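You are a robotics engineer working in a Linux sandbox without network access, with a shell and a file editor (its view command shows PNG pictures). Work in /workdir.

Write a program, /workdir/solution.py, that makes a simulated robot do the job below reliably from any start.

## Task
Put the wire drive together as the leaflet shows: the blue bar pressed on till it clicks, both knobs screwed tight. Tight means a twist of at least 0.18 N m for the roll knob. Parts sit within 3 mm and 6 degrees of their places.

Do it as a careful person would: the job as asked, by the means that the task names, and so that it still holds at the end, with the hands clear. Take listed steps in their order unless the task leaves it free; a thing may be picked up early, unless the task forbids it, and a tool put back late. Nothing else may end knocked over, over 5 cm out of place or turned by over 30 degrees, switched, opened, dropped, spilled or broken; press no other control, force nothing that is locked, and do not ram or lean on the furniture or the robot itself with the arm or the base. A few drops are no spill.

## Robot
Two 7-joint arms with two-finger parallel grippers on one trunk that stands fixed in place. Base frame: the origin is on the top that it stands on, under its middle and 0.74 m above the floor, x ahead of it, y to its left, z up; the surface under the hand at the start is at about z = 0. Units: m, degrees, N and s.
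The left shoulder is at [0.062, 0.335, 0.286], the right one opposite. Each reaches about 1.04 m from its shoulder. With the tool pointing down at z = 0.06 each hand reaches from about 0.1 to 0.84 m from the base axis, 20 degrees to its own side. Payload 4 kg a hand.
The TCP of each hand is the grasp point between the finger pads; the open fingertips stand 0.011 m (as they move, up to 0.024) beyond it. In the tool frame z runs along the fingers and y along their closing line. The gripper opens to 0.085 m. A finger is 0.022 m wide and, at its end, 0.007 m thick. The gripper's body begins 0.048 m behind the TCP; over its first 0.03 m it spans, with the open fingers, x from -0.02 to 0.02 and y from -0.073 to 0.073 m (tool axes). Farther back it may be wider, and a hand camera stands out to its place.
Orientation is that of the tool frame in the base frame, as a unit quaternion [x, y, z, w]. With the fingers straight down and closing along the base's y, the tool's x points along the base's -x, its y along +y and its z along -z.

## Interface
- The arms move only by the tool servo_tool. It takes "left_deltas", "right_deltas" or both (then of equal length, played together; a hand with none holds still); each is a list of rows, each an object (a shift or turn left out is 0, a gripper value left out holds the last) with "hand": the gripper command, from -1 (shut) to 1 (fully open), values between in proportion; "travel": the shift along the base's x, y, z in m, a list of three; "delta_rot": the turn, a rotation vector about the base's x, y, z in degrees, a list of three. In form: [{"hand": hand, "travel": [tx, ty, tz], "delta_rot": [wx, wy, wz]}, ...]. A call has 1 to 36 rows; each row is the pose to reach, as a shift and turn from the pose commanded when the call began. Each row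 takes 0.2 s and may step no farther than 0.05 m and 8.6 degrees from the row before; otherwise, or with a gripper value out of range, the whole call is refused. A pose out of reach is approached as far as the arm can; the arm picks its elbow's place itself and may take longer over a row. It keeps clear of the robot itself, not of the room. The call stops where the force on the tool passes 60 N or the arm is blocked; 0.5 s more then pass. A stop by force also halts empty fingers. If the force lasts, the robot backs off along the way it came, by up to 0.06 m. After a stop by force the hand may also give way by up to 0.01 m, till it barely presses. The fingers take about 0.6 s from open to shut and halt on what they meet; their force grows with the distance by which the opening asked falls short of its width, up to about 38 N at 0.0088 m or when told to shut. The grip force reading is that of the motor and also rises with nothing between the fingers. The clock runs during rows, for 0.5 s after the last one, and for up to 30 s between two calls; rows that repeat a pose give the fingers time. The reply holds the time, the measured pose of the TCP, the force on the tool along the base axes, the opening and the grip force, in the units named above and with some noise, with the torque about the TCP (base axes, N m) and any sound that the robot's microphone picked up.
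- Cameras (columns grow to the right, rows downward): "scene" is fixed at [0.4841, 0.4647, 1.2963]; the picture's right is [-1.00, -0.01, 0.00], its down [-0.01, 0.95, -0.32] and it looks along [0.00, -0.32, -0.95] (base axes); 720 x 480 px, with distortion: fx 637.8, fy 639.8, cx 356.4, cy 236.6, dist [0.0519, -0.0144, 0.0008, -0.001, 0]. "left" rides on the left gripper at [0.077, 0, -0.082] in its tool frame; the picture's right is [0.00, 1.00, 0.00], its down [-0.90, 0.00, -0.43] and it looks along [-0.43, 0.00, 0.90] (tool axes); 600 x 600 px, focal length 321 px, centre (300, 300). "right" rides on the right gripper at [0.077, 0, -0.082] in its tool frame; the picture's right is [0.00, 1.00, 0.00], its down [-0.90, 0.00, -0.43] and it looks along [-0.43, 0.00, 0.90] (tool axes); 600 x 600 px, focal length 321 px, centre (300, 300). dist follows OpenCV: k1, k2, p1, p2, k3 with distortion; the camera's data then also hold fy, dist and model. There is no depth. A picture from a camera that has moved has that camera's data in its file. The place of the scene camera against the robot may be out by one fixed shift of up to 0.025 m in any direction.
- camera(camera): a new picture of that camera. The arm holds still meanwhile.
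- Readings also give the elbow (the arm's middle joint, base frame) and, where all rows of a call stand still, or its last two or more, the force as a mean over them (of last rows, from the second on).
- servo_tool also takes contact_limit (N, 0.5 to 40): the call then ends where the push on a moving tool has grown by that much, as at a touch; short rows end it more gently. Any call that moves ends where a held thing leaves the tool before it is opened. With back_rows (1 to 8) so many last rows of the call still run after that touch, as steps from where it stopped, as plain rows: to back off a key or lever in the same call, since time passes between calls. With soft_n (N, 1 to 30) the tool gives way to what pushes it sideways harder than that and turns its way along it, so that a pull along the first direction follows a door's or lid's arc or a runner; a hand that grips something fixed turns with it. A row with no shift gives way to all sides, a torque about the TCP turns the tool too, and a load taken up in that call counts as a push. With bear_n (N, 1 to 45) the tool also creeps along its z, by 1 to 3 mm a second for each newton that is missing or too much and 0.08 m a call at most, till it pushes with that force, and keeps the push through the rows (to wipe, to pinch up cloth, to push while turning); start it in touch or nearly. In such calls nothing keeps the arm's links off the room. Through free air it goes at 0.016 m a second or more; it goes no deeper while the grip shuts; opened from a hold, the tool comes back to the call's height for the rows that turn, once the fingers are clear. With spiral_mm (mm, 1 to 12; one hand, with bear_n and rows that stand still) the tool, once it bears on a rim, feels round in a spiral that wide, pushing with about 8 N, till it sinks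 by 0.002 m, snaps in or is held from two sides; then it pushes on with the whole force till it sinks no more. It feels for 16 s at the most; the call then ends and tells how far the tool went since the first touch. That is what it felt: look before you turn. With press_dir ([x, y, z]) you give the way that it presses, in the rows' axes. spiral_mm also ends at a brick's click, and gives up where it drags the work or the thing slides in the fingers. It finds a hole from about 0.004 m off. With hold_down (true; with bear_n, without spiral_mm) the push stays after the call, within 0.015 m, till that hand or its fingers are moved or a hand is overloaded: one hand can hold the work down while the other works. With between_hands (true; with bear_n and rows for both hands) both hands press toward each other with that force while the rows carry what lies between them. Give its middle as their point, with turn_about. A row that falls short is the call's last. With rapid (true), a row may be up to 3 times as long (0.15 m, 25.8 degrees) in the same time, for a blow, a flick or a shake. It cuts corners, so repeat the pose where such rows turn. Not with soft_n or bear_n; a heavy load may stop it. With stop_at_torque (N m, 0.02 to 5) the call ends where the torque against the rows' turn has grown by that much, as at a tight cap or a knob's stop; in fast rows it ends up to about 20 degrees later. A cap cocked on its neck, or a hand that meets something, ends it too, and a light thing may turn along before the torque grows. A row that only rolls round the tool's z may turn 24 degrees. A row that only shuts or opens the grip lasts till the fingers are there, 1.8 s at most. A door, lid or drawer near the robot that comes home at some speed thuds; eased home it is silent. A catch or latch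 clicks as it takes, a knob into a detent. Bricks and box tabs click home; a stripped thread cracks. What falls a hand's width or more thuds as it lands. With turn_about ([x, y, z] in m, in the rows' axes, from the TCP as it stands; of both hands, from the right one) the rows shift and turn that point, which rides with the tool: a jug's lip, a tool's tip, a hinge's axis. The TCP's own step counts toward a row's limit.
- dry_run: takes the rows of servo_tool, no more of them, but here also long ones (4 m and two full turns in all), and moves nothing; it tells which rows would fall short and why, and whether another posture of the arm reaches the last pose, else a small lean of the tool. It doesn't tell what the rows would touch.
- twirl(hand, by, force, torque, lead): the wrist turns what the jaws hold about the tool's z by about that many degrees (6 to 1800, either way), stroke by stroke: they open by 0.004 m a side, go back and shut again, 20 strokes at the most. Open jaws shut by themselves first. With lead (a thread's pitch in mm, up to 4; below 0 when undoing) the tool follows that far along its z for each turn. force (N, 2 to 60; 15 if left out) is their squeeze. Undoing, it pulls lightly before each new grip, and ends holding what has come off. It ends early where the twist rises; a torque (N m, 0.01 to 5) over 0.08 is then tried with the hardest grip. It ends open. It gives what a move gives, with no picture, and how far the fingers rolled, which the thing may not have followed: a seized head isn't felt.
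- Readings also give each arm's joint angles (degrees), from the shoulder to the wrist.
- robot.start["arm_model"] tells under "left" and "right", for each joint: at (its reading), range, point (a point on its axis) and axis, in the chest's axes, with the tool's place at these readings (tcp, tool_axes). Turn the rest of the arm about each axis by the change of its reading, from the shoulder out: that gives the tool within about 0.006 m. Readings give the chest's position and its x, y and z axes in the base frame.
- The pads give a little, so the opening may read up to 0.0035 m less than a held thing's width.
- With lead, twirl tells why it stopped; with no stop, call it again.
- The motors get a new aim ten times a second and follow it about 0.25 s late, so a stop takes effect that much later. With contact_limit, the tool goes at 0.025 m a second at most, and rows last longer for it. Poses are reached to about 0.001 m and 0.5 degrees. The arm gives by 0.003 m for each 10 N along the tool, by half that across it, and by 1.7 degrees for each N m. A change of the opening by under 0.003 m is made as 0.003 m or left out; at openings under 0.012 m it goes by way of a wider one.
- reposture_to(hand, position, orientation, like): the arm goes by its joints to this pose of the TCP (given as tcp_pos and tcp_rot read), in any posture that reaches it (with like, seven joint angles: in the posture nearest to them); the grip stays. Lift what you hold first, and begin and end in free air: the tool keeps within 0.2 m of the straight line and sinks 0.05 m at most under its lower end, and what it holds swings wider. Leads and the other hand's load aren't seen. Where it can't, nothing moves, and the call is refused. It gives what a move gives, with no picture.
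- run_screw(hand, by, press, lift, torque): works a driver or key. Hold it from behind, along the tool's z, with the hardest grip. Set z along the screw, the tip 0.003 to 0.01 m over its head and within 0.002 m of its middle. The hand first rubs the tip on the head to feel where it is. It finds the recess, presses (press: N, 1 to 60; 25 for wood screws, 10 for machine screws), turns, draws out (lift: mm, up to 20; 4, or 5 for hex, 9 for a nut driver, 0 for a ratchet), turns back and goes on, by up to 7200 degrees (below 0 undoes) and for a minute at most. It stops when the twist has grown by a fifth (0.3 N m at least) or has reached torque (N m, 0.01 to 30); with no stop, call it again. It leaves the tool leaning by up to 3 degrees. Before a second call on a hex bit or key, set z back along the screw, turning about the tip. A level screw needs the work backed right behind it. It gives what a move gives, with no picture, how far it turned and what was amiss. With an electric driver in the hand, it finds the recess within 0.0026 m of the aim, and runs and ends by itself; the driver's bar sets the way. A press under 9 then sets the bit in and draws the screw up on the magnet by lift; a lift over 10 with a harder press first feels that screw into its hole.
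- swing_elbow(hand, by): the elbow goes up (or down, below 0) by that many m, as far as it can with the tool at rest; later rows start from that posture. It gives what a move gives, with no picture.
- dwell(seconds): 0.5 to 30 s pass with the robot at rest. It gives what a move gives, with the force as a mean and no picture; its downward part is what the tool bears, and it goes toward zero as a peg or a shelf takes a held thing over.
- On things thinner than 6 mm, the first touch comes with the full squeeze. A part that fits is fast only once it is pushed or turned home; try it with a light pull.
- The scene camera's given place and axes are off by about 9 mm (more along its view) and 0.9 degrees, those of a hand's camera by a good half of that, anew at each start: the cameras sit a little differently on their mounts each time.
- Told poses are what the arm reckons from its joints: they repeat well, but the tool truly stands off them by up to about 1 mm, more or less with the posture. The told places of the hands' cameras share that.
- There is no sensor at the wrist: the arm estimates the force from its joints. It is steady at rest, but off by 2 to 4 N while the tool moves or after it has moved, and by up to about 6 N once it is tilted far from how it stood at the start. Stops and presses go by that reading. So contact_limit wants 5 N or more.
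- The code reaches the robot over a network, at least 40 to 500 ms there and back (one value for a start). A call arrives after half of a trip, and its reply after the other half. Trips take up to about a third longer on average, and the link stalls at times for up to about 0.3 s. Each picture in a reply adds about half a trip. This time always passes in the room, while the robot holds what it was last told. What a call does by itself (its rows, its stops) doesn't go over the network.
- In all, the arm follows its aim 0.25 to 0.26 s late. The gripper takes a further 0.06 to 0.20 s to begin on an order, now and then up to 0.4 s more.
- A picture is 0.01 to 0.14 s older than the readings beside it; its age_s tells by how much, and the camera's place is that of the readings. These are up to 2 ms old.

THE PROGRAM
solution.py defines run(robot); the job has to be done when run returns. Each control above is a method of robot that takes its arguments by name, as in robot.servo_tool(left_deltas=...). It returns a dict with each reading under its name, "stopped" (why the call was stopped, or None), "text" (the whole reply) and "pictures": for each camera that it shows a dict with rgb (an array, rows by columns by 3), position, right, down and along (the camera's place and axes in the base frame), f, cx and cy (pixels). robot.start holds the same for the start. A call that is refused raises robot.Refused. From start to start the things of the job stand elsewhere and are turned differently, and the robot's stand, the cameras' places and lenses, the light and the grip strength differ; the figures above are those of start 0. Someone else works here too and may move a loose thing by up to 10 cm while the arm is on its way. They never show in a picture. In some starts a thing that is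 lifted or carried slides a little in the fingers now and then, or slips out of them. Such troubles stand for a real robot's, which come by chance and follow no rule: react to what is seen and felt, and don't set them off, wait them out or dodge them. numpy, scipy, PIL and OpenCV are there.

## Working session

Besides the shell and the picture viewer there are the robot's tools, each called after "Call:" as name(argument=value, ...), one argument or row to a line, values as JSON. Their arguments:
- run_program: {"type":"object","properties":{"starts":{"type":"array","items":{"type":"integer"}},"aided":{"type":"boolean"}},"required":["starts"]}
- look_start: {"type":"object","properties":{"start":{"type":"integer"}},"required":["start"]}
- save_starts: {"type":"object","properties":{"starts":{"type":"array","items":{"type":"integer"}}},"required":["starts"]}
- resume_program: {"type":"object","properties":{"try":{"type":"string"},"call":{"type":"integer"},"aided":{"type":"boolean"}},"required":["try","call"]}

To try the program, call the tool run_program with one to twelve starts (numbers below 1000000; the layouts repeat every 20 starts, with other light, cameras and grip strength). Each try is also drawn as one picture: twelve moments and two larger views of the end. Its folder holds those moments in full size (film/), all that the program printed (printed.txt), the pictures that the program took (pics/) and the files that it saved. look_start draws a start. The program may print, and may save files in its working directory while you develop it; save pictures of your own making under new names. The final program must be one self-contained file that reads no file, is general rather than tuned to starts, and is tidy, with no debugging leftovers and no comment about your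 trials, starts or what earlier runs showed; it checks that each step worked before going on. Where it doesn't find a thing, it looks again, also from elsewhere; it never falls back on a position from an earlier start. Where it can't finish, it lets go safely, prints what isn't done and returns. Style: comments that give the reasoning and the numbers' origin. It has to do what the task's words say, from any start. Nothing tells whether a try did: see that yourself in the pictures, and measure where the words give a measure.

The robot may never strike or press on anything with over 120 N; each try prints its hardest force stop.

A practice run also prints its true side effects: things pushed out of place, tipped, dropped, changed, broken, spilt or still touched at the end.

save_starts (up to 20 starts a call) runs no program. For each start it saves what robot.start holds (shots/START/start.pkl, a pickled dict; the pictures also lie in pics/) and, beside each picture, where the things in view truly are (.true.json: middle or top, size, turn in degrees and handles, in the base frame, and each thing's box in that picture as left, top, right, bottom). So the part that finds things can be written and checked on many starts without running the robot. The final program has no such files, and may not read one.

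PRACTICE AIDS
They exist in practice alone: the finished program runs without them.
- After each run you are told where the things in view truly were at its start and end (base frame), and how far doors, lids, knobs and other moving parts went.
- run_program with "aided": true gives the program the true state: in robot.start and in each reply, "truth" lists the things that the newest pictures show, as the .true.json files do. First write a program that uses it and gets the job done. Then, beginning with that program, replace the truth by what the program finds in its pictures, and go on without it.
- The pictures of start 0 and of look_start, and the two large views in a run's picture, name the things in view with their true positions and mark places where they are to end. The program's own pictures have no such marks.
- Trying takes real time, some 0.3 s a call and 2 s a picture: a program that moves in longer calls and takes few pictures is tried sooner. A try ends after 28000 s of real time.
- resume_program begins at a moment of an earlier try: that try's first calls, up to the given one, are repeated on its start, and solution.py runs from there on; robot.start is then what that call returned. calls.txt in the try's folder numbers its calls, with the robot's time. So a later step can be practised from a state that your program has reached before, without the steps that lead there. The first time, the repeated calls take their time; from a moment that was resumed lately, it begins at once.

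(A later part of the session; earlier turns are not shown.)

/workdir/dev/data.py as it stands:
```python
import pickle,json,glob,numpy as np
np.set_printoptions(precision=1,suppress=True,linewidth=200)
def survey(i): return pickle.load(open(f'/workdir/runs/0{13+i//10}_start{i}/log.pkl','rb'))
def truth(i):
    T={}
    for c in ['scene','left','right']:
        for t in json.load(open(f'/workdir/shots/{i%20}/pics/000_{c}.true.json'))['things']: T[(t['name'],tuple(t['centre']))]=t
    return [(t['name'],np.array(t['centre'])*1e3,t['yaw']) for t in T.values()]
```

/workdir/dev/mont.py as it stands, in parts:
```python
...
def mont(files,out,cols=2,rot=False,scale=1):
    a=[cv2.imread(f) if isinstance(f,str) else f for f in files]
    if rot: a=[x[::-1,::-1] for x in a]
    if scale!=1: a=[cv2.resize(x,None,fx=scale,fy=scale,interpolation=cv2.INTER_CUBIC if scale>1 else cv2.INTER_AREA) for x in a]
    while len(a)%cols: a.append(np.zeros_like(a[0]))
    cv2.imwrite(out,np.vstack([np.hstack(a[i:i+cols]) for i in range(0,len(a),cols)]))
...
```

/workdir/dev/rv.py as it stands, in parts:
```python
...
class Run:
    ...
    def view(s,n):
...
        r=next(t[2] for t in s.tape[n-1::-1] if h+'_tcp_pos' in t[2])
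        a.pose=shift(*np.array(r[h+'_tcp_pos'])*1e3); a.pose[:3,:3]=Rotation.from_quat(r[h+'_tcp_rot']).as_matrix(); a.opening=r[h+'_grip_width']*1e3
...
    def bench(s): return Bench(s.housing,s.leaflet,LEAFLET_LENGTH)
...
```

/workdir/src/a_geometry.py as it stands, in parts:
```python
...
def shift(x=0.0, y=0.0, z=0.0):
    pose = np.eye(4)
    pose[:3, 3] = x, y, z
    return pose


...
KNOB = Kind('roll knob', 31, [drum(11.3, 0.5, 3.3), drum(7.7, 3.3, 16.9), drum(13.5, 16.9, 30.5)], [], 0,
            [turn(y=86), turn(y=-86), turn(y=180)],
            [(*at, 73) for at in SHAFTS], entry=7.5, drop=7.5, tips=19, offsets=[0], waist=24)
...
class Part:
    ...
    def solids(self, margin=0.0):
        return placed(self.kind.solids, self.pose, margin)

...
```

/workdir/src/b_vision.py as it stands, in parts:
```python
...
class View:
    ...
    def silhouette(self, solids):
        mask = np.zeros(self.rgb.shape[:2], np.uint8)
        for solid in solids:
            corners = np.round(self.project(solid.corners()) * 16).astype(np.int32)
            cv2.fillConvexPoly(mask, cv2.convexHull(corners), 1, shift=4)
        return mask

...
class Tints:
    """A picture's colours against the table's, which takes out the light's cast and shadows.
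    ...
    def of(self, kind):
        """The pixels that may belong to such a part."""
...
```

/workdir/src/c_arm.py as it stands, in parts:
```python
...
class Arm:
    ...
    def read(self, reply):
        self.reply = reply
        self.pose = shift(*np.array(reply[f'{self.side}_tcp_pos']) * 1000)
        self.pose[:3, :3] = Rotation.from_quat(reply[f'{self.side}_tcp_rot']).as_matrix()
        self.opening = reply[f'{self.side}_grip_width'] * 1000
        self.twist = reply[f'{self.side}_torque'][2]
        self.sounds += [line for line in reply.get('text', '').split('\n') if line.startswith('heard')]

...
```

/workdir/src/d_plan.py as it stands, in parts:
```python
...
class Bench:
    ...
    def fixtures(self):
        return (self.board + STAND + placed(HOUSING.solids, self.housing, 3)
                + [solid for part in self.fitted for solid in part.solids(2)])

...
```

```bash
cd /workdir && cat src/e_job.py; cat dev/tail.py
```

```text
# ---------------------------------------------------------------------------- the job

PITCH = 1.25   # of the studs' M8 thread
KNOB_WIDTH = KNOB.pinches[0][1]
TIGHT = 0.18   # N m, as the task asks


class Job:
    def __init__(self, robot):
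        self.arms = [Arm(robot, side) for side in ('left', 'right')]
        self.arm, self.bench, self.planner, self.load = self.arms[0], None, None, None
        self.steps = [(kind, seat) for kind in KINDS for seat in kind.seats]

    def do(self):
        self.set_up()
        while self.steps:
            kind, seat = self.steps[0]
            self.install(kind, self.bench.housing @ seat)
            self.steps.pop(0)

    # -- getting to know the table

    def set_up(self):
        """Find the leaflet and the housing, choose the working hand, and calibrate its camera."""
        views, leaflet, length = self.survey()
        self.arm, spare = sorted(self.arms, key=lambda arm: apply(inv(leaflet), arm.shoulder)[1])
        # The spare hand swings out round its shoulder, which leaves its wrist's roll as it is.
        swing = turn(z=20 * spare.outward - spare.heading(spare.pose))
        spare.move(shift(*spare.shoulder) @ swing @ shift(*-spare.shoulder) @ spare.pose, step=45)
        for guess in find_housing(views, leaflet_solids(leaflet, length)):
            self.bench = Bench(guess, leaflet, length)
            self.planner = Planner(self.arm, self.bench)
            close_ups, sightings = self.circle_housing()
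            if len(close_ups) < 3:
                continue
            mount, housing, supports = calibrate(close_ups, sightings)
            if np.median(supports) > 0.7:
                self.arm.mount = mount
                views = [view for view in views if view.arm is self.arm] + close_ups
                self.bench.place(housing, trace_leaflet(views, leaflet), LEAFLET_LENGTH)
                for view in views:
                    self.bench.update(view)
                return
        raise Unfinished('the housing was not found')

    def survey(self):
        """Pictures from both hands, and the leaflet's pose and length."""
        views = []
        for arm in self.arms:
            # At this height the fingers pass 100 mm over the leaflet.
            arm.move(shift(*arm.pose[:2, 3], 390) @ DOWN, step=45)
            arm.grip(FULLY_OPEN)
        for stops in ([(580, 170), (440, 170), (300, 170)], [(360, 240), (500, 130), (230, 130)]):
            for arm in self.arms:
                for x, y in stops:
                    arm.move(shift(x, y * arm.outward, 390) @ DOWN, step=45)
                    views.append(arm.look())
            leaflet = find_leaflet(views)
            if leaflet:
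                return views, *leaflet
        raise Unfinished('the leaflet was not found, so the arm cannot keep clear of it')

    def circle_housing(self):
        """Pictures of the housing from two heights and all sides, with its pose in each."""
        views, sightings = [], []
        for distance in (220, 90, 90, 90, 90, 220):
            tools = self.planner.vantages(apply(self.bench.housing, 60 * UP), distance, (0,))
            # Errors of the camera's seat show between views from different sides.
            tools.sort(key=lambda tool: -round(min(
                [90] + [angle_between(tool[:3, 0], view.tool[:3, 0]) for view in views
                        if apart(tool, view.tool) < 20]) / 30))
            if any(self.travel(tool) for tool in tools[:3]):
                view = self.arm.look()
                sighting, borne_out = housing_in(view, self.bench.housing)
                if borne_out > 0.55:
                    views.append(view)
                    sightings.append(sighting)
        return views, sightings

    # -- moving about

    def travel(self, goal):
        """Go to a pose by a clear route; tells whether there was one."""
        for route in itertools.islice(self.planner.routes(goal, self.load), 6):
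            if self.arm.can_follow(route):
                if not self.arm.follow(route, 30 if self.load else 45):
                    self.check_load()
                    raise Setback('the arm was stopped on its way')
                return True
        return False

    def go(self, goal):
        if not self.travel(goal):
            raise Setback('there is no clear way')

    def rise(self, distance):
        self.arm.move(shift(z=distance) @ self.arm.pose, step=15)

    def look_at(self, point, distance, part=None):
        """The loose parts in a new picture of a place; none if it cannot be looked at."""
        tools = self.planner.vantages(point, distance)
        tools.sort(key=lambda tool: part is not None and not self.planner.sees(tool, part))
        if any(self.travel(tool) for tool in tools[:3]):
            return self.bench.update(self.arm.look())
        return []

    # -- taking a part

    def find(self, kind):
        """The loose part of that kind nearest to the housing; searches the table if none is known."""
        places = [np.array([x, y, 0.0]) for x in range(100, 1000, 200) for y in range(-400, 500, 200)]
        while True:
            known = [part for part in self.bench.loose if part.kind is kind]
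            if known:
                return min(known, key=lambda part: apart(part.pose, self.bench.housing))
            if not places:
                raise Unfinished(f'no {kind.name} was found')
            places.sort(key=lambda place: norm(place - self.arm.pose[:3, 3])
                        + norm(place - self.bench.housing[:3, 3]))
            self.look_at(places.pop(0), 200)

    def confirm(self, part, seen):
        """The part as a close picture has just shown it; someone may have moved it."""
        if part in self.bench.loose:
            self.bench.loose.remove(part)
        same = [new for new in seen if new.kind is part.kind]
        if not same:
            raise Setback(f'the {part.kind.name} is not where it was')
        return min(same, key=lambda new: apart(new.pose, part.pose))

    def approach(self, part, holds):
        """Bring the open hand over a part, and plan the grasp anew on what it sees on the way."""
        is_confirmed = False
        for _ in range(6):
            grasp = self.planner.grasp(part, holds)
            stand_off = grasp and grasp.tool @ shift(z=-STAND_OFF)
            if not is_confirmed and not (grasp and self.planner.sees(stand_off, part)):
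                part, is_confirmed = self.confirm(part, self.look_at(part.pose[:3, 3], 90, part)), True
                continue
            if grasp is None:
                break
            self.arm.grip(grasp.width + PICK_GAP)
            left = inv(self.arm.pose) @ stand_off
            if is_confirmed and norm(left[:3, 3]) < 15 and norm(turn_of(left)) < 25:
                return part, grasp
            if not self.travel(stand_off):
                self.planner.failed.append(grasp.tool)
            elif self.planner.sees(stand_off, part):
                part, is_confirmed = self.confirm(part, self.bench.update(self.arm.look())), True
            else:
                return part, grasp
        raise Setback(f'no way to take the {part.kind.name} was found')

    def take(self, part, grasp):
        """Close the fingers on a part, measure how it sits in them, and lift it off the table."""
        kind = part.kind
        arrived = self.arm.move(grasp.tool @ shift(z=-55), grasp.tool, step=5, contact_limit=10)
        if arrived:
            self.arm.grip(0)
        if not arrived or not self.grips(grasp.width):
            self.arm.grip(grasp.width + PICK_GAP)
            self.planner.failed.append(grasp.tool)
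            raise Setback(f'the fingers missed the {kind.name}')
        # The pads centre the part and may turn it, but it still stands on the table.
        view = self.arm.look()
        centred = view.tool @ shift(y=-(inv(view.tool) @ part.pose)[1, 3]) @ inv(view.tool) @ part.pose
        pose, borne_out = fit_pose([view], kind, squared_up(view, kind, centred), (2, 2, 0.2, 0, 0, 4))
        self.load = Load(kind, inv(view.tool) @ pose, self.arm.opening, borne_out)
        self.bench.loose.remove(part)

    def grips(self, width):
        """The pads give, so the opening may read up to 3.5 mm less than the part is wide."""
        return -4 < self.arm.opening - width < 2

    def check_load(self):
        if self.load and (not self.grips(self.load.width) or 'left the' in str(self.arm.reply['stopped'])):
            name, self.load = self.load.kind.name, None
            raise Setback(f'the {name} slipped out')

    def measure_load(self):
        """Check that the part is still in the fingers, and find how far it has slid there."""
        self.check_load()
        kind, view = self.load.kind, self.arm.look()
        others = [solid for part in self.bench.fitted for solid in part.solids()]
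        expected = view.tool @ self.load.pose
        pose, borne_out = fit_pose([view], kind, expected, (1, 0.5, 0.3, 0.5, 1, 1), others, view.tool)
        if borne_out < 0.85 * self.load.support:
            # Between flat pads a part can only slide along them and turn about their closing line.
            pivot = view.tool @ shift(*self.load.pose[:3, 3])
            slid = best_pose([view], kind, [pivot @ shift(x, 0, z) @ turn(y=pitch) @ inv(pivot) @ expected
                                            for pitch in range(-16, 17, 4) for x in range(-6, 7)
                                            for z in range(-8, 9)], others)
            pose, borne_out = max((pose, borne_out + 0.05),
                                  fit_pose([view], kind, slid, (2, 0.5, 2, 0.5, 4, 1), others, view.tool),
                                  key=lambda fit: fit[1])
        if borne_out < 0.5 * self.load.support:
            raise Setback(f'the {kind.name} sits awry in the fingers')
        self.load = self.load._replace(pose=inv(view.tool) @ pose)

    def let_go(self, gap):
        self.arm.grip(self.load.width + gap)
        self.load = None

    def set_down(self, holds=None):
        """Put the load on a free spot of the table."""
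        tool = self.planner.resting_place(self.load, holds)
        if tool is None:
            raise Setback(f'there is no place for the {self.load.kind.name}')
        self.go(shift(z=45) @ tool)
        self.check_load()
        self.arm.move(shift(z=-1) @ tool, step=3, contact_limit=6)
        self.check_load()
        self.bench.loose.append(Part(self.load.kind, tool @ self.load.pose))
        self.let_go(PICK_GAP)
        self.arm.move(self.arm.pose @ shift(z=-STAND_OFF), step=15)
        self.bench.update(self.arm.look())

    # -- putting a part in its place

    def home(self, seat, near):
        """The tool's pose that has the load on its seat, by the least turn from a given pose."""
        period, twist = self.load.kind.period, yaw_of(inv(seat) @ near @ self.load.pose)
        return seat @ turn(z=period * round(twist / period) if period else twist) @ inv(self.load.pose)

    def insert(self, seat, home):
        """Carry the load over its seat and lower it; if it catches, feel for the way in."""
        kind = self.load.kind
        # It hovers so high that it clears the pins even if it has slid down in the fingers.
        hover = shift(z=PIN_TOP + 12 - (seat[2, 3] - kind.height / 2))
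        self.go(hover @ self.home(seat, home))
        for attempt in range(3):
            self.measure_load()
            home = self.home(seat, home)
            if lean_of(home) > 12 or clearance(home, self.load.width, RELEASE_GAP, self.bench.obstacles()) < 0.3:
                raise Setback(f'the {kind.name} has slid too far in the fingers')
            self.arm.move(shift(z=-3) @ hover @ home, shift(z=kind.entry + 3) @ home, step=3, contact_limit=8)
            self.arm.move(shift(z=kind.drop) @ home, step=2, contact_limit=8)
            # Once it is half way in it is caught, and finds the rest better without the fingers.
            caught = home[2, 3] + max((kind.entry + kind.drop) / 2, kind.drop + 2)
            if attempt and self.arm.pose[2, 3] > caught:
                self.arm.bear(8, spiral_mm=3)
            self.check_load()
            if self.arm.pose[2, 3] < caught:
                return
            self.arm.move(hover @ home, step=8)
        raise Setback(f'the {kind.name} does not go into its place')

    def bring(self, kind, seat):
        """Fetch a part, by way of better spots if need be, to its seat; tells whether it needs no more."""
        holds = self.planner.holds(kind, seat)
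        for _ in range(5):
            part, grasp = self.approach(self.find(kind), holds)
            self.take(part, grasp)
            if grasp.home is None:
                self.set_down(holds)
                continue
            self.insert(seat, grasp.home)
            if kind is KNOB:
                self.load = None
                return self.run_down(seat)
            self.let_go(RELEASE_GAP)
            self.rise(50)
            return kind is not BAR
        raise Setback(f'the {kind.name} could not be stood within reach')

    def upright_tool(self, point):
        """The tool pointing down at a point, in its present yaw."""
        return pose_of(np.r_[point, 0, 0, self.arm.stance()[5]])

    def height_over(self, kind, seat):
        """How far over its seat a picture shows the part; None if it is not there or sits awry."""
        above = self.upright_tool(seat[:3, 3] + 65 * UP)
        if apart(above, self.arm.pose) > 35 or lean_of(self.arm.pose) > 12:
            tools = [above] + self.planner.vantages(seat[:3, 3], 65, (0,))[:3]
            if not any(self.travel(tool) for tool in filter(self.arm.reaches, tools)):
                raise Setback(f'the place of the {kind.name} cannot be looked at')
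        view = self.arm.look()
        others = [solid for part in self.bench.fitted for solid in part.solids()]
        others += placed(HOUSING.solids, self.bench.housing, -0.5)
        pose = best_pose([view], kind, [shift(z=z) @ seat for z in np.arange(-1, kind.entry + 3, 0.5)], others)
        pose, borne_out = fit_pose([view], kind, pose, (0.3, 0.3, 2, 1, 1, 2), others)
        off = inv(seat) @ pose
        if borne_out < 0.5 or norm(off[:2, 3]) > 2 or angle_between(off[:3, 2], UP) > 5:
            return None
        return off[2, 3]

    def press(self, kind, seat, height, forces):
        """Press a part's top with the fingertips, ever harder till something is heard."""
        opening = 14 if kind in (DRIVE, PRESSURE) else 0  # astride the stud or pin
        self.arm.grip(opening)
        tool = self.upright_tool(seat[:3, 3] + (kind.height / 2 + fingertip(opening)) * UP)
        self.go(shift(z=height + 12) @ tool)
        self.arm.move(tool, step=2, contact_limit=6)
        heard = len(self.arm.sounds)
        for force in forces:
            if len(self.arm.sounds) == heard:
                self.arm.bear(force)
        self.arm.move(shift(z=40) @ tool, step=15)
        return len(self.arm.sounds) > heard

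    def screw(self, seat, height):
        """Take hold of a knob that stands on its stud, and run it down; tells whether it is tight."""
        self.arm.grip(KNOB_WIDTH + PICK_GAP)
        tool = self.upright_tool(seat[:3, 3] + (height + KNOB.tips + fingertip(KNOB_WIDTH)) * UP)
        self.go(shift(z=25) @ tool)
        if not self.arm.move(tool, step=4, contact_limit=8):
            raise Setback('the fingers met something beside the knob')
        return self.run_down(seat)

    def run_down(self, seat):
        """Twirl the knob till the twist rises, then tighten it; tells whether it is tight."""
        home = seat[2, 3] + KNOB.tips + fingertip(KNOB_WIDTH)
        tight = False
        for _ in range(5):  # a call ends after a minute, some 2.5 of the 6 turns
            # The fingertips circle over the bar, so they follow no more than a turn past home.
            turns = (self.arm.pose[2, 3] - home) / PITCH + 1
            if turns < 0.3:
                break
            self.arm.twirl(by=float(min(360 * turns, 1800)), force=15, torque=0.25, lead=PITCH)
            if self.arm.reply['stopped']:
                tight = 'twist' in self.arm.reply['stopped'] and self.tighten(np.r_[seat[:2, 3], home + 0.5])
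                break
        self.rise(50)
        return tight

    def tighten(self, point):
        """Turn the knob on with the hardest grip till the pads slip on it; tells whether it is tight.

        They slip at about 0.3 N m, which does the thread no harm. One reading of the torque is
        good to 0.1 N m only, so many are averaged, and set against those with open fingers.
        """
        def twists(count):
            readings = []
            for _ in range(count):
                self.arm.move(pose_of(np.r_[point, 0, 0, self.arm.stance()[5] - 6]), stop_at_torque=0.7)
                readings.append(self.arm.twist)
            return readings

        start = np.r_[point, 0, 0, self.arm.heading(self.arm.pose) + 180 + 75]
        self.arm.follow([self.arm.stance(), np.r_[point + 3 * UP, start[3:]], start], 3)
        idle = twists(9)
        self.arm.grip(0)
        gripping = twists(15)[3:]
        self.arm.grip(KNOB_WIDTH + PICK_GAP)
        return np.mean(gripping) - np.mean(idle) > TIGHT

    def install(self, kind, seat):
        """Bring one part to its seat and fasten it, going on each time from what a picture shows."""
        height, fast = None, kind not in (BAR, KNOB)
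        for _ in range(12):
            try:
                if height is None:
                    fast = self.bring(kind, seat)
                elif kind is KNOB:
                    fast = self.screw(seat, max(height, 0))
                elif kind is BAR:
                    fast = self.press(kind, seat, height, (30, 38, 45)) or fast
                else:
                    self.press(kind, seat, height, (10,))
                height = self.height_over(kind, seat)
            except Setback:
                height = self.recover(kind, seat)
            if fast and height is not None and height < 1.5:
                self.bench.fitted.append(Part(kind, seat))
                return
        raise Unfinished(f'the {kind.name} could not be fitted')

    def recover(self, kind, seat):
        """Get clear, put down what is held, and see where things are; returns the part's height over its seat."""
        try:
            where = self.arm.pose[:3, 3] * [1, 1, 0]
            if self.arm.pose[2, 3] < 130:
                self.rise(50)
            if self.load:
                self.set_down()
            elif norm(where[:2] - seat[:2, 3]) < 40:
                return self.height_over(kind, seat)
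            else:
                self.look_at(where, 150)
        except Setback:
            pass
        return None


def run(robot):
    job = Job(robot)
    try:
        job.do()
    except (Unfinished, Setback) as reason:
        print('Not done:', reason)


# ============================================================================ DEV ONLY
import pickle, functools, time, traceback, zlib
np.set_printoptions(precision=1, suppress=True, linewidth=220)
TRACE, TAPE, DEPTH = [], [], [0]
DEV = dict(DEVFLAGS)


def show(x):
    if isinstance(x, np.ndarray) and x.shape == (4, 4):
        if x[2, 2] < -0.3:
            return f'T{stance_of(x)}'
        return f'P{np.r_[x[:3, 3], turn_of(x)]}'
    if isinstance(x, Part): return f'<{x.kind.name} {show(x.pose)} d{x.trust:.1f}>'
    if isinstance(x, Kind): return x.name
    if isinstance(x, Grasp): return f'G({show(x.tool)} w{x.width:.0f} {"stage" if x.home is None else "direct"})'
    if isinstance(x, Load): return f'L({x.pose[:3, 3].round(2).tolist()} {turn_of(x.pose @ DOWN)} w{x.width:.1f} s{x.support:.2f})'
    if isinstance(x, (list, tuple)):
        return '[' + ', '.join(show(y) for y in x) + ']' if len(x) < 10 else f'[{len(x)}]'
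    if isinstance(x, float): return f'{x:.2f}'
    if isinstance(x, (View, Arm, Bench, Job)): return ''
    return str(x)


def note(*a):
    TRACE.append(f'{len(TAPE):3d} ' + '  ' * DEPTH[0] + ' '.join(map(str, a)))


def traced(owner, name, after=None, quiet=False):
    f = getattr(owner, name) if owner else globals()[name]
    @functools.wraps(f)
    def g(*a, **k):
        if not quiet: note(name, *[show(x) for x in a if not (isinstance(x, list) and x and isinstance(x[0], tuple))], k or '')
        DEPTH[0] += 1; t0 = time.process_time()
        try:
            r = f(*a, **k)
        except Exception as e:
            if not getattr(e, 'noted', 0): note('!!', type(e).__name__, e); e.noted = 1
            raise
        finally:
            DEPTH[0] -= 1
        dt = time.process_time() - t0
        extra = after(a[0]) if after else ''
        if r is not None or extra: note(' ' + (name if quiet else '') + '->', show(r), extra, f'({dt:.0f}s cpu)' if dt > 3 else '')
        return r
    setattr(owner, name, g) if owner else globals().__setitem__(name, g)


def arm_state(a):
    r = a.reply
    return f"t{r['time_s']:.0f} {show(a.pose)} q7 {r[a.side + '_joint angles'][6]:.0f} w{a.opening:.1f} F{r[a.side + '_wrist_force']} Tz{r[a.side + '_torque'][2]} " + ' '.join(
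        l[:110] for l in r['text'].split('\n') if not l.startswith(('left', 'right', 'chest', 'time_s')))


for n in 'install find approach look_at set_down insert press screw recover'.split():
    if hasattr(Job, n): traced(Job, n)
for n in 'take measure_load'.split(): traced(Job, n, lambda j: show(j.load))
for n in 'height_over tighten'.split(): traced(Job, n, lambda j: '.', quiet=True)
for n in 'follow bear twirl'.split(): traced(Arm, n, arm_state, quiet=True)
traced(Arm, 'grip', lambda a: f'{a.opening:.1f}', quiet=True)
traced(Planner, 'grasp', lambda p: '.', quiet=True); traced(Planner, 'resting_place', lambda p: '.', quiet=True)
traced(Bench, 'update', quiet=True)
for n in 'find_leaflet trace_leaflet find_housing housing_in calibrate'.split(): traced(None, n, quiet=True)
_fit = fit_pose
def fit_pose(*a, **k):
    r = _fit(*a, **k)
    import sys
    if sys._getframe(1).f_code.co_name in ('take', 'measure_load', 'height_over'):
        d = inv(a[2]) @ r[0]
        note('fit', show(r[0]), 'moved', (r[0] - a[2])[:3, 3].round(2).tolist(), turn_of(d), f's{r[1]:.2f}')
    return r


class Recorder:
    def __init__(s, robot): s.robot, s.start, s.Refused = robot, robot.start, robot.Refused
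    def __getattr__(s, name):
        def call(**k):
            r = getattr(s.robot, name)(**k)
            TAPE.append((name, k, {**r, 'pictures': {c: {**p, 'rgb': None} for c, p in r.get('pictures', {}).items()}}))
            if name == 'dry_run' and 'every row' not in r['text']: note('dry', r['text'][:200])
            if name == 'camera': note('pic')
            return r
        return call


if DEV.get('noscrew'):
    Job.run_down = lambda s, seat: (s.arm.twirl(by=240, force=15, torque=0.25, lead=PITCH), s.rise(50), True)[2]
    _h = Job.height_over
    Job.height_over = lambda s, k, seat: (lambda h: 0.0 if k is KNOB and h is not None else h)(_h(s, k, seat))
if DEV.get('drop'):
    # test harness: lose the load somewhere on the way, once for each part of these kinds
    _follow, _dropped, _rng = Arm.follow, set(), np.random.default_rng(DEV.get('seed', 0) + int(time.time()))
    def follow(s, stances, step, **o):
        job = JOB[0]
        if job.load and step == 30 and len(job.steps) not in _dropped and job.load.kind.name[0] in DEV['drop'] and stances[-1][2] > 100:
            _dropped.add(len(job.steps)); poses = between(stances, step)
            lo, hi = DEV.get('where', (0.15, 0.7)); far = np.array([norm(p[:2, 3] - stances[0][:2]) for p in poses]); k = int(np.argmax(far >= far[-1] * _rng.uniform(lo, hi))) + 1
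            rows = s.rows(poses[:k][:32] + [poses[min(k, len(poses) - 1)]])
            rows[s.side + '_deltas'][-2]['hand'] = rows[s.side + '_deltas'][-1]['hand'] = 0.2
            s.read(s.robot.servo_tool(**rows)); s.grip(0); note('DROPPED', show(s.pose))
            return False
        return _follow(s, stances, step, **o)
    Arm.follow = follow
JOB = []
_do = Job.do
Job.do = lambda s: (JOB.append(s), _do(s))[1]
_run = run
def run(robot):
    t0 = time.time()
    try:
        _run(Recorder(robot))
    except Exception:
        note(traceback.format_exc()); print(traceback.format_exc()[-600:])
    finally:
        if 'REPLAY' not in globals():
            open('trace.txt', 'w').write('\n'.join(TRACE) + '\n')
            pickle.dump(({**robot.start, 'pictures': {}}, TAPE, TRACE, *([(JOB[0].arm.mount, JOB[0].bench.housing, JOB[0].bench.leaflet)] if JOB and JOB[0].bench else [])), open('log.pkl', 'wb'))
        print(f'{len(TAPE)} calls, {time.time() - t0:.0f} s;', list(dict.fromkeys(l.split('!! ')[1].replace('Setback ', '') for l in TRACE if '!! ' in l)))
```

```bash
cd /workdir && cat dev/rv.py dev/show.py dev/sub.py dev/tr.sh dev/key.sh dev/t_plan.py dev/t_spot2.py; ls; ls runs 2>/dev/null | tail
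```

```text
exec(open('/workdir/dev/lib.py').read())
import os,re,json
np.set_printoptions(precision=1,suppress=True,linewidth=200)
class Run:
    def __init__(s,d):
        d=d if os.path.isdir(d) else glob.glob(f'/workdir/runs/{d}')[0]; s.dir=d
        L=pickle.load(open(d+'/log.pkl','rb')); s.start,s.tape,s.trace=L[:3]
        fs=sorted((f for f in glob.glob(d+'/pics/*.png') if not os.path.basename(f).startswith('000')),key=lambda f:int(os.path.basename(f).split('_')[0]))
        s.files={i+1:f for (i,t),f in zip([(i,t) for i,t in enumerate(s.tape) if t[0]=='camera'],fs)}
        s.arms={'left':FakeArm(),'right':FakeArm()}
        idx=[int(l[:4]) for l in s.trace if 'housing_in->' in l]; s.close=idx; s.side=s.tape[idx[0]-1][1]['camera']
        if len(L)>3: s.arms[s.side].mount,s.housing,s.leaflet=L[3]
        else:
            f=d+'/cal.pkl'
            if not os.path.exists(f):
                g=[np.array(re.findall(r'-?\d+\.?\d*',l.split('P[')[1].split(']')[0]),float) for l in s.trace if 'housing_in->' in l]
                m,H,_=calibrate([s.view(i) for i in idx],[nudge(x) for x in g])
                l=[l for l in s.trace if 'trace_leaflet->' in l][0]
                pickle.dump((m,H,nudge(np.array(re.findall(r'-?\d+\.?\d*',l.split('P[')[1].split(']')[0]),float))),open(f,'wb'))
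            s.arms[s.side].mount,s.housing,s.leaflet=pickle.load(open(f,'rb'))
    def view(s,n):
        name,k,r=s.tape[n-1]; h=k['camera']; a=s.arms[h]; a.side=h; pic=r['pictures'][h]
        r=next(t[2] for t in s.tape[n-1::-1] if h+'_tcp_pos' in t[2])
        a.pose=shift(*np.array(r[h+'_tcp_pos'])*1e3); a.pose[:3,:3]=Rotation.from_quat(r[h+'_tcp_rot']).as_matrix(); a.opening=r[h+'_grip_width']*1e3
        v=View({**pic,'rgb':cv2.imread(s.files[n])[:,:,::-1]},a); v.n=n; return v
    def bench(s): return Bench(s.housing,s.leaflet,LEAFLET_LENGTH)
def crop(v,pt,half=40,sc=4,things=(),others=()):
    return overlay(v,things,sc,(np.array(pt,float),2*half*sc),others)
exec(open('/workdir/dev/rv.py').read())
# show.py half sc cols run:n:x,y,z ...
T=[]; R={}; half,sc,cols=map(int,sys.argv[1:4])
for a in sys.argv[4:]:
    d,ns,pt=a.split(':'); r=R.setdefault(d,None) or Run(d); R[d]=r
    for n in map(int,ns.split(',')):
        n=min(k for k in r.files if k>=n); v=r.view(n); fix=r.bench().fixtures(); P=spot_parts(v,Tints(v,fix),fix)
        im=crop(v,[float(x) for x in pt.split(',')],half,sc,[(p.kind,p.pose) for p in P]); cv2.putText(im,f'{d} {n}',(3,14),0,.45,(0,255,255)); T.append(im)
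mont(T,'/workdir/pics/t.png',cols)
def sub(path, old, new):
    path='/workdir/'+path; s=open(path).read(); assert s.count(old)==1,(path,old,s.count(old)); open(path,'w').write(s.replace(old,new))
def swap(path, start, end, new):
    """replace from the line holding `start` up to (not including) `end`"""
    path='/workdir/'+path; s=open(path).read(); assert s.count(start)==1,(start,s.count(start)); i=s.index(start); j=s.index(end,i+len(start)) if end else len(s); open(path,'w').write(s[:i]+new+s[j:])
#!/bin/bash
# tr.sh run from to [width]
sed 's/left joints allow.*//; s/right joints allow.*//; s/; the commanded pose is now.*//; s/  */ /g; s/\[ /[/g; s/-0\. /0 /g; s/\. / /g' /workdir/runs/$1/trace.txt | awk -v a=${2:-0} -v b=${3:-9999} '$1>=a && $1<=b' | grep -v " pic$" | grep -v "^ *[0-9]* grip-> " | cut -c1-${4:-170}
#!/bin/bash
dev/tr.sh $1 ${2:-0} ${3:-9999} ${4:-140} | grep -E "!!|DROPPED|^ *[0-9]+ (take|approach|install)|height_over|follow-> False|tighten|grasp-> None|Traceback|Error" | sed 's/ q7.*Tz[-0-9.]*//; s/Setback //'
exec(open('/workdir/dev/rv.py').read())
# can every toppled part be righted, step by step, offline?
rng=np.random.default_rng(0)
for d in sys.argv[1:]:
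    r=Run(d); b=r.bench(); st=int(d.split('start')[1])
    class R: start=r.tape[r.close[-1]-2][2]
    arm=Arm(R,r.side); P=Planner(arm,b); T=[t for t in truth(st) if t[0]!='leaflet']
    for kind in KINDS:
        holds=P.holds(kind,b.housing@kind.seats[0])
        for ri,rest in enumerate(kind.rests):
            out=[]
            for t in T[:3]:
                part=Part(kind,shift(*t[1][:2])@turn(z=rng.uniform(0,360))@rest); b.loose=[part]; t0=time.time(); n=0; s=''
                while n<5:
                    g=P.grasp(part,holds)
                    if g is None: s+='X'; break
                    if g.home is not None: s+='D'; break
                    b.loose=[]; L=Load(kind,inv(g.tool)@part.pose,g.width,1); tool=P.resting_place(L,holds); s+=f'{lean_of(g.tool):.0f}>{lean_of(tool):.0f} '
                    part=Part(kind,tool@L.pose); b.loose=[part]; n+=1
                out.append(f'{s} ({time.time()-t0:.0f}s)')
            print(kind.name,ri,out,flush=True)
exec(open('/workdir/dev/rv.py').read())
np.set_printoptions(precision=2)
tiles=[]; R=[]
for d in sys.argv[1:]:
    r=Run(d); st=int(d.split('start')[1]); T=[t for t in truth(st) if t[0]!='leaflet']; b=r.bench(); fix=b.fixtures(); seenat=[]
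    for n in r.files:
        if n<r.close[0]: continue
        v=r.view(n)
        if any(apart(v.tool,t)<3 and norm(turn_of(inv(t)@v.tool))<3 for t in seenat): continue
        seenat.append(v.tool)
        for p in spot_parts(v,Tints(v,fix),fix):
            m=[t for t in T if t[0]==p.kind.name and norm(t[1][:2]-p.pose[:2,3])<20]
            if m and p.is_upright():
                per=p.kind.period; e=((yaw_of(p.pose)-m[0][2]+per/2)%per-per/2) if per else 0
                R.append((p.kind.name,*p.dbg,*(p.pose[:2,3]-m[0][1][:2]),e))
                if abs(e)>5 or norm(R[-1][-3:-1])>5: print('  off',n,p.kind.name,np.array(R[-1][1:]))
            else:
                print(d,n,p.kind.name,p.pose[:3,3].round(),round(yaw_of(p.pose)),np.array(p.dbg[:3]))
                if not p.is_upright() or p.kind is not DRIVE: tiles.append(overlay(v,[(p.kind,p.pose)],3,(p.pose[:3,3],300)))
if tiles: mont(tiles,'pics/t.png',5)
for k in KINDS:
    A=np.array([r[1:] for r in R if r[0]==k.name]); print(k.name,len(A)); print(np.percentile(A,[0,50,100],axis=0))
build.sh
dev
pics
runs
shots
solution.py
src
start0
017_start0
017_start12
018_start0
018_start12
018_start4
018_start7
019_start1
019_start2
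019_start3
019_start5
```

```bash
cd /workdir && dev/key.sh 019_start2 | tail -32; cat dev/lib.py
```

```text
226 DROPPED T[413.6 -68.4 148.2 0.1 0 160.7]
226 !! the roll knob slipped out
229 approach <roll knob P[405.7 -81.4 15.5 0 0 0 ] d1.2> 
233 take <roll knob P[405.8 -81.5 15.5 0 0 0 ] d1.3> G(T[405.8 -81.5 43 0 0 150 ] w27 direct) 
244 height_over-> 5.93  
244 install roll knob P[445.5 68.1 88.5 0 0 -0.1] 
247 approach <roll knob P[612.6 37.2 15.5 0 0 0 ] d0.7> 
251 take <roll knob P[612.8 37.7 15.5 0 0 0 ] d1.3> G(T[612.8 37.7 43 0 0 50 ] w27 direct) 
254 !! the fingers missed the roll knob
258 approach <roll knob P[571.3 -2.1 15.5 0 0 0 ] d1.5> 
261 !! the roll knob is not where it was
268 approach <roll knob P[572 -2 15.5 0 0 0 ] d1.2> 
271 !! the roll knob is not where it was
278 approach <roll knob P[572 -1.8 15.5 0 0 0 ] d1.2> 
281 !! the roll knob is not where it was
288 approach <roll knob P[571.9 -2.2 15.5 0 0 0 ] d1.2> 
291 !! the roll knob is not where it was
298 approach <roll knob P[571.9 -2 15.5 0 0 0 ] d1.2> 
301 !! the roll knob is not where it was
308 approach <roll knob P[572 -1.9 15.5 0 0 -0.1] d1.2> 
311 !! the roll knob is not where it was
318 approach <roll knob P[572.2 -1.7 15.5 0 0 0 ] d1.2> 
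321 !! the roll knob is not where it was
328 approach <roll knob P[571.9 -2 15.5 0 0 0 ] d1.2> 
331 !! the roll knob is not where it was
338 approach <roll knob P[572 -1.7 15.5 0 0 0 ] d1.2> 
341 !! the roll knob is not where it was
348 approach <roll knob P[572 -1.7 15.5 0 0 0 ] d1.2> 
351 !! the roll knob is not where it was
358 approach <roll knob P[572 -1.8 15.5 0 0 0 ] d1.2> 
361 !! the roll knob is not where it was
365 !! Unfinished the roll knob could not be fitted
import sys,glob,pickle,time; sys.path.insert(0,'/workdir/dev')
exec(compile(''.join(open(f).read() for f in sorted(glob.glob('/workdir/src/[a-z]_*.py'))),'/workdir/built.py','exec'))
from data import *; from mont import mont
class FakeArm:
    def __init__(s): s.mount=np.eye(4)
def views_of(L,arms=None,hand='left'):
    arms=arms if arms is not None else {}; V=[]
    for c in L:
        h=c.get('hand',hand); a=arms.setdefault(h,FakeArm()); st=c['state']; a.side=h
        a.pose=shift(*np.array(st[h+'_tcp_pos'])*1e3); a.pose[:3,:3]=Rotation.from_quat(st[h+'_tcp_rot']).as_matrix(); a.opening=st[h+'_grip_width']*1e3
        v=View(c,a); v.tag=c.get('tag'); V.append(v)
    return V
def overlay(v,things,sc=2,crop=None,others=()):
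    im=cv2.resize(v.rgb[:,:,::-1].astype(np.uint8),None,fx=sc,fy=sc,interpolation=cv2.INTER_CUBIC)
    for shape,pose,*col in things:
        _,px,_=v.expected_edges(shape,inv(v.pose)@pose,list(others))
        for u in (px+.5)*sc-.5: cv2.circle(im,tuple((u*16).astype(int).tolist()),int(6*sc),col[0] if col else (0,255,0),-1,cv2.LINE_AA,4)
    if crop is not None:
        u=v.project(crop[0][None])[0]*sc; im=cv2.getRectSubPix(im,(crop[1],crop[1]),tuple(map(float,u)))
    return im
```

```bash
cd /workdir && cat > dev/t_k.py <<'EOF'
exec(open('/workdir/dev/rv.py').read())
r=Run('019_start2'); fix=r.bench().fixtures(); T=[]
for n in (261,258):
    v=r.view(n); t=Tints(v,fix); p=Part(KNOB,shift(571.5,-2,15.5))
    body=v.silhouette(p.solids())>0; ring=(v.silhouette(p.solids(9))>v.silhouette(p.solids(3)))&t.free
    print(n,'body',body.sum(),'of',t.of(KNOB)[body].mean(),'light',np.percentile(t.light[body],[10,50,90]),'blue',np.percentile(t.blue[body],[10,50,90]).round(2).tolist(),'ring table',t.table[ring].mean(),np.percentile(t.light[ring],[10,50,90]),np.percentile(t.blue[ring],[10,50,90]).round(2).tolist())
    im=v.rgb[:,:,::-1].astype(np.uint8).copy(); T.append(im)
    m=np.zeros_like(im); m[t.table]=(0,80,0); m[t.of(KNOB)]=(255,255,255); m[~t.free]=(80,0,0); T.append(m)
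mont(T,'pics/t.png',4)
EOF
python3 dev/t_k.py
```

```text
261 body 2128 of 0.5695488721804511 light [-0.9 -0.5 -0.4] blue [0.04, 0.14, 0.16] ring table 1.0 [-0.4 -0.   0. ] [-0.02, 0.0, 0.01]
258 body 1743 of 0.8502581755593803 light [-0.7 -0.6 -0.6] blue [0.08, 0.15, 0.18] ring table 1.0 [-0.4 -0.1 -0. ] [-0.01, 0.0, 0.01]
```

View /workdir/pics/t.png

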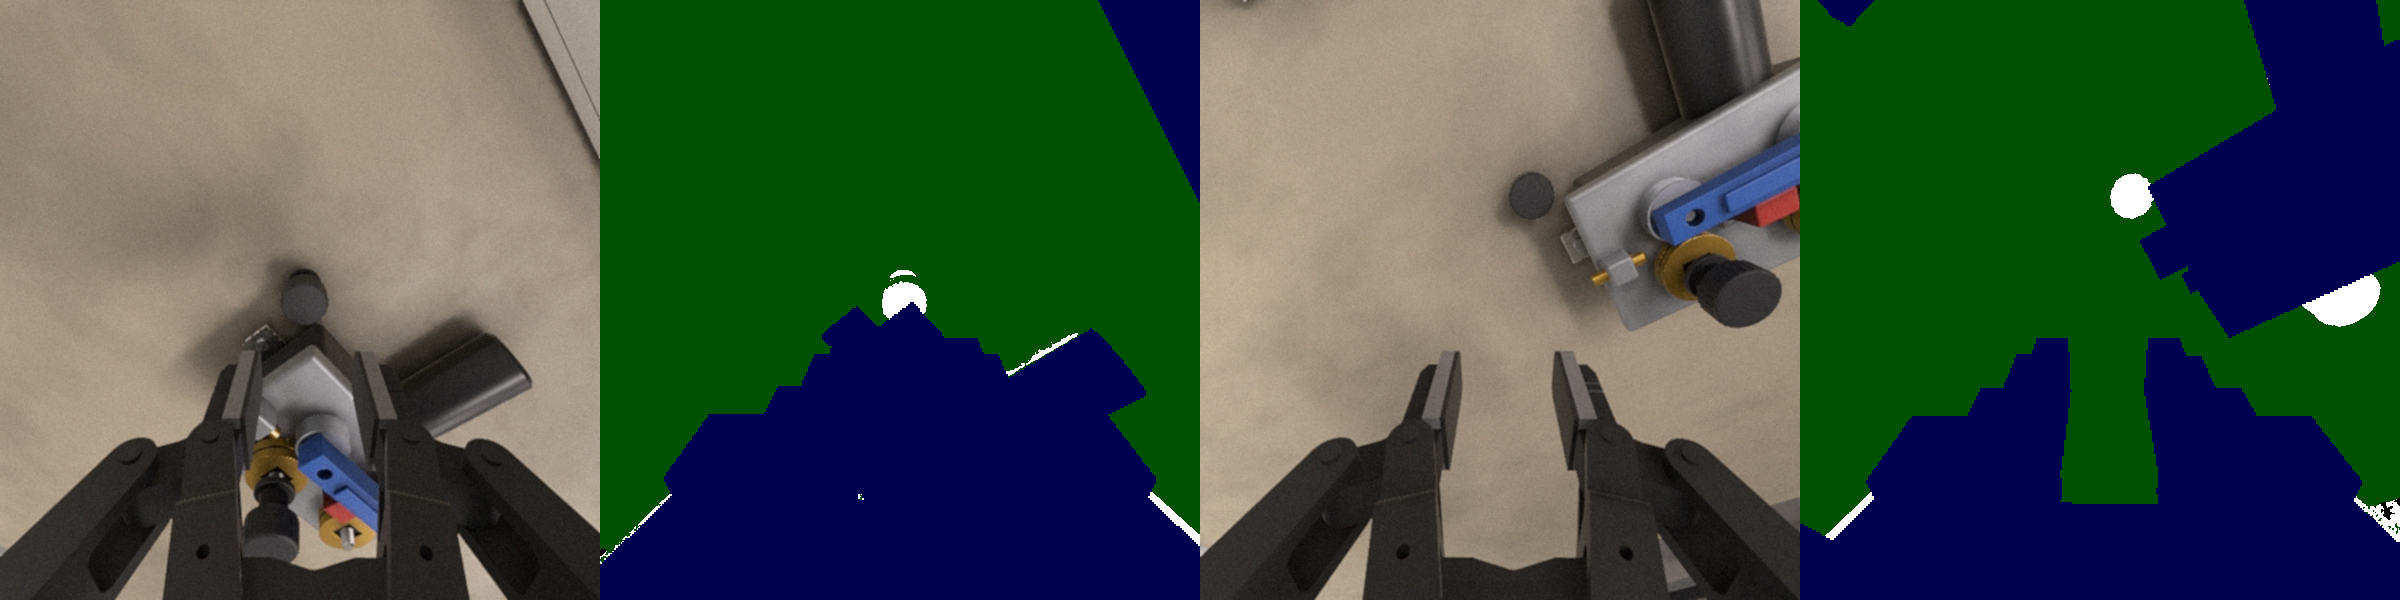

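```bash
cd /workdir && dev/key.sh 019_start5 | tail -40 | cut -c1-150
```

```text
132 take <pressure roll P[184.7 -99.1 6 0 0 -4.8] d1.3> G(T[187.1 -96.7 31.6 -10.7 10.6 -134.8] w30 stage) 
141 approach <pressure roll P[81.8 28 6 0 0 2.3] d1.1> 
144 take <pressure roll P[82.7 28.5 6 0 0 -6.8] d1.5> G(T[85.8 29.8 31.6 -5.9 13.8 -156.8] w30 stage) 
153 approach <pressure roll P[251.8 150 6 0 0 -9.6] d1.4> 
156 take <pressure roll P[251.6 149.8 6 0 0 1.4] d1.5> G(T[255.9 152.4 27.5 0 0 -148.6] w30 direct) 
167 height_over-> -0.56  
167 install pressure roll P[296.9 -62.5 67 0 0 135.1] 
167 approach <pressure roll P[150.5 175.5 6 0 0 3.8] d1.4> 
171 take <pressure roll P[150.2 175.5 6 0 0 0.8] d1.5> G(T[154 178.7 27.5 0 0 -139.2] w30 direct) 
182 height_over-> -0.89  
182 install keeper bar P[272.8 -38.5 81.8 0 0 135.1] 
182 approach <keeper bar P[289.8 -314 7.8 0 0 88 ] d0.5> 
186 take <keeper bar P[288.5 -321.8 7.8 0 0 87.9] d0.9> G(T[288.7 -315.3 30.3 -30 1.1 -92.1] w16 stage) 
195 approach <keeper bar P[250.4 149.8 7.8 0 0 99.9] d1.0> 
198 take <keeper bar P[249.3 157.4 7.8 0 0 100.1] d1.5> G(T[245.4 179.1 27.1 0 0 -79.9] w16 direct) 
204 DROPPED T[251.4 77.9 132.1 -0.2 0 -62.4]
204 !! the keeper bar slipped out
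207 approach <keeper bar P[278.9 76.8 8 78.5 52.4 52.4] d1.0> 
211 !! the keeper bar is not where it was
215 approach <keeper bar P[278.6 76.8 8 78.9 51.5 51.5] d1.3> 
218 !! the keeper bar is not where it was
222 approach <keeper bar P[278.8 76.9 7.9 78.9 51.5 51.5] d1.3> 
225 !! the keeper bar is not where it was
229 approach <keeper bar P[278.8 77.2 8 78.9 51.4 51.4] d1.3> 
232 !! the keeper bar is not where it was
236 approach <keeper bar P[278.7 76.8 7.9 78.9 51.5 51.5] d1.3> 
239 !! the keeper bar is not where it was
243 approach <keeper bar P[278.7 76.8 8 78.9 51.5 51.5] d1.3> 
246 !! the keeper bar is not where it was
250 approach <keeper bar P[278.8 76.8 8 78.9 51.4 51.4] d1.3> 
253 !! the keeper bar is not where it was
257 approach <keeper bar P[278.7 77 7.9 78.9 51.5 51.5] d1.3> 
260 !! the keeper bar is not where it was
264 approach <keeper bar P[278.6 76.9 8 78.9 51.5 51.5] d1.3> 
267 !! the keeper bar is not where it was
271 approach <keeper bar P[278.6 76.6 7.9 78.9 51.6 51.6] d1.3> 
274 !! the keeper bar is not where it was
278 approach <keeper bar P[278.8 76.9 8 78.9 51.6 51.6] d1.3> 
281 !! the keeper bar is not where it was
285 !! Unfinished the keeper bar could not be fitted
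```

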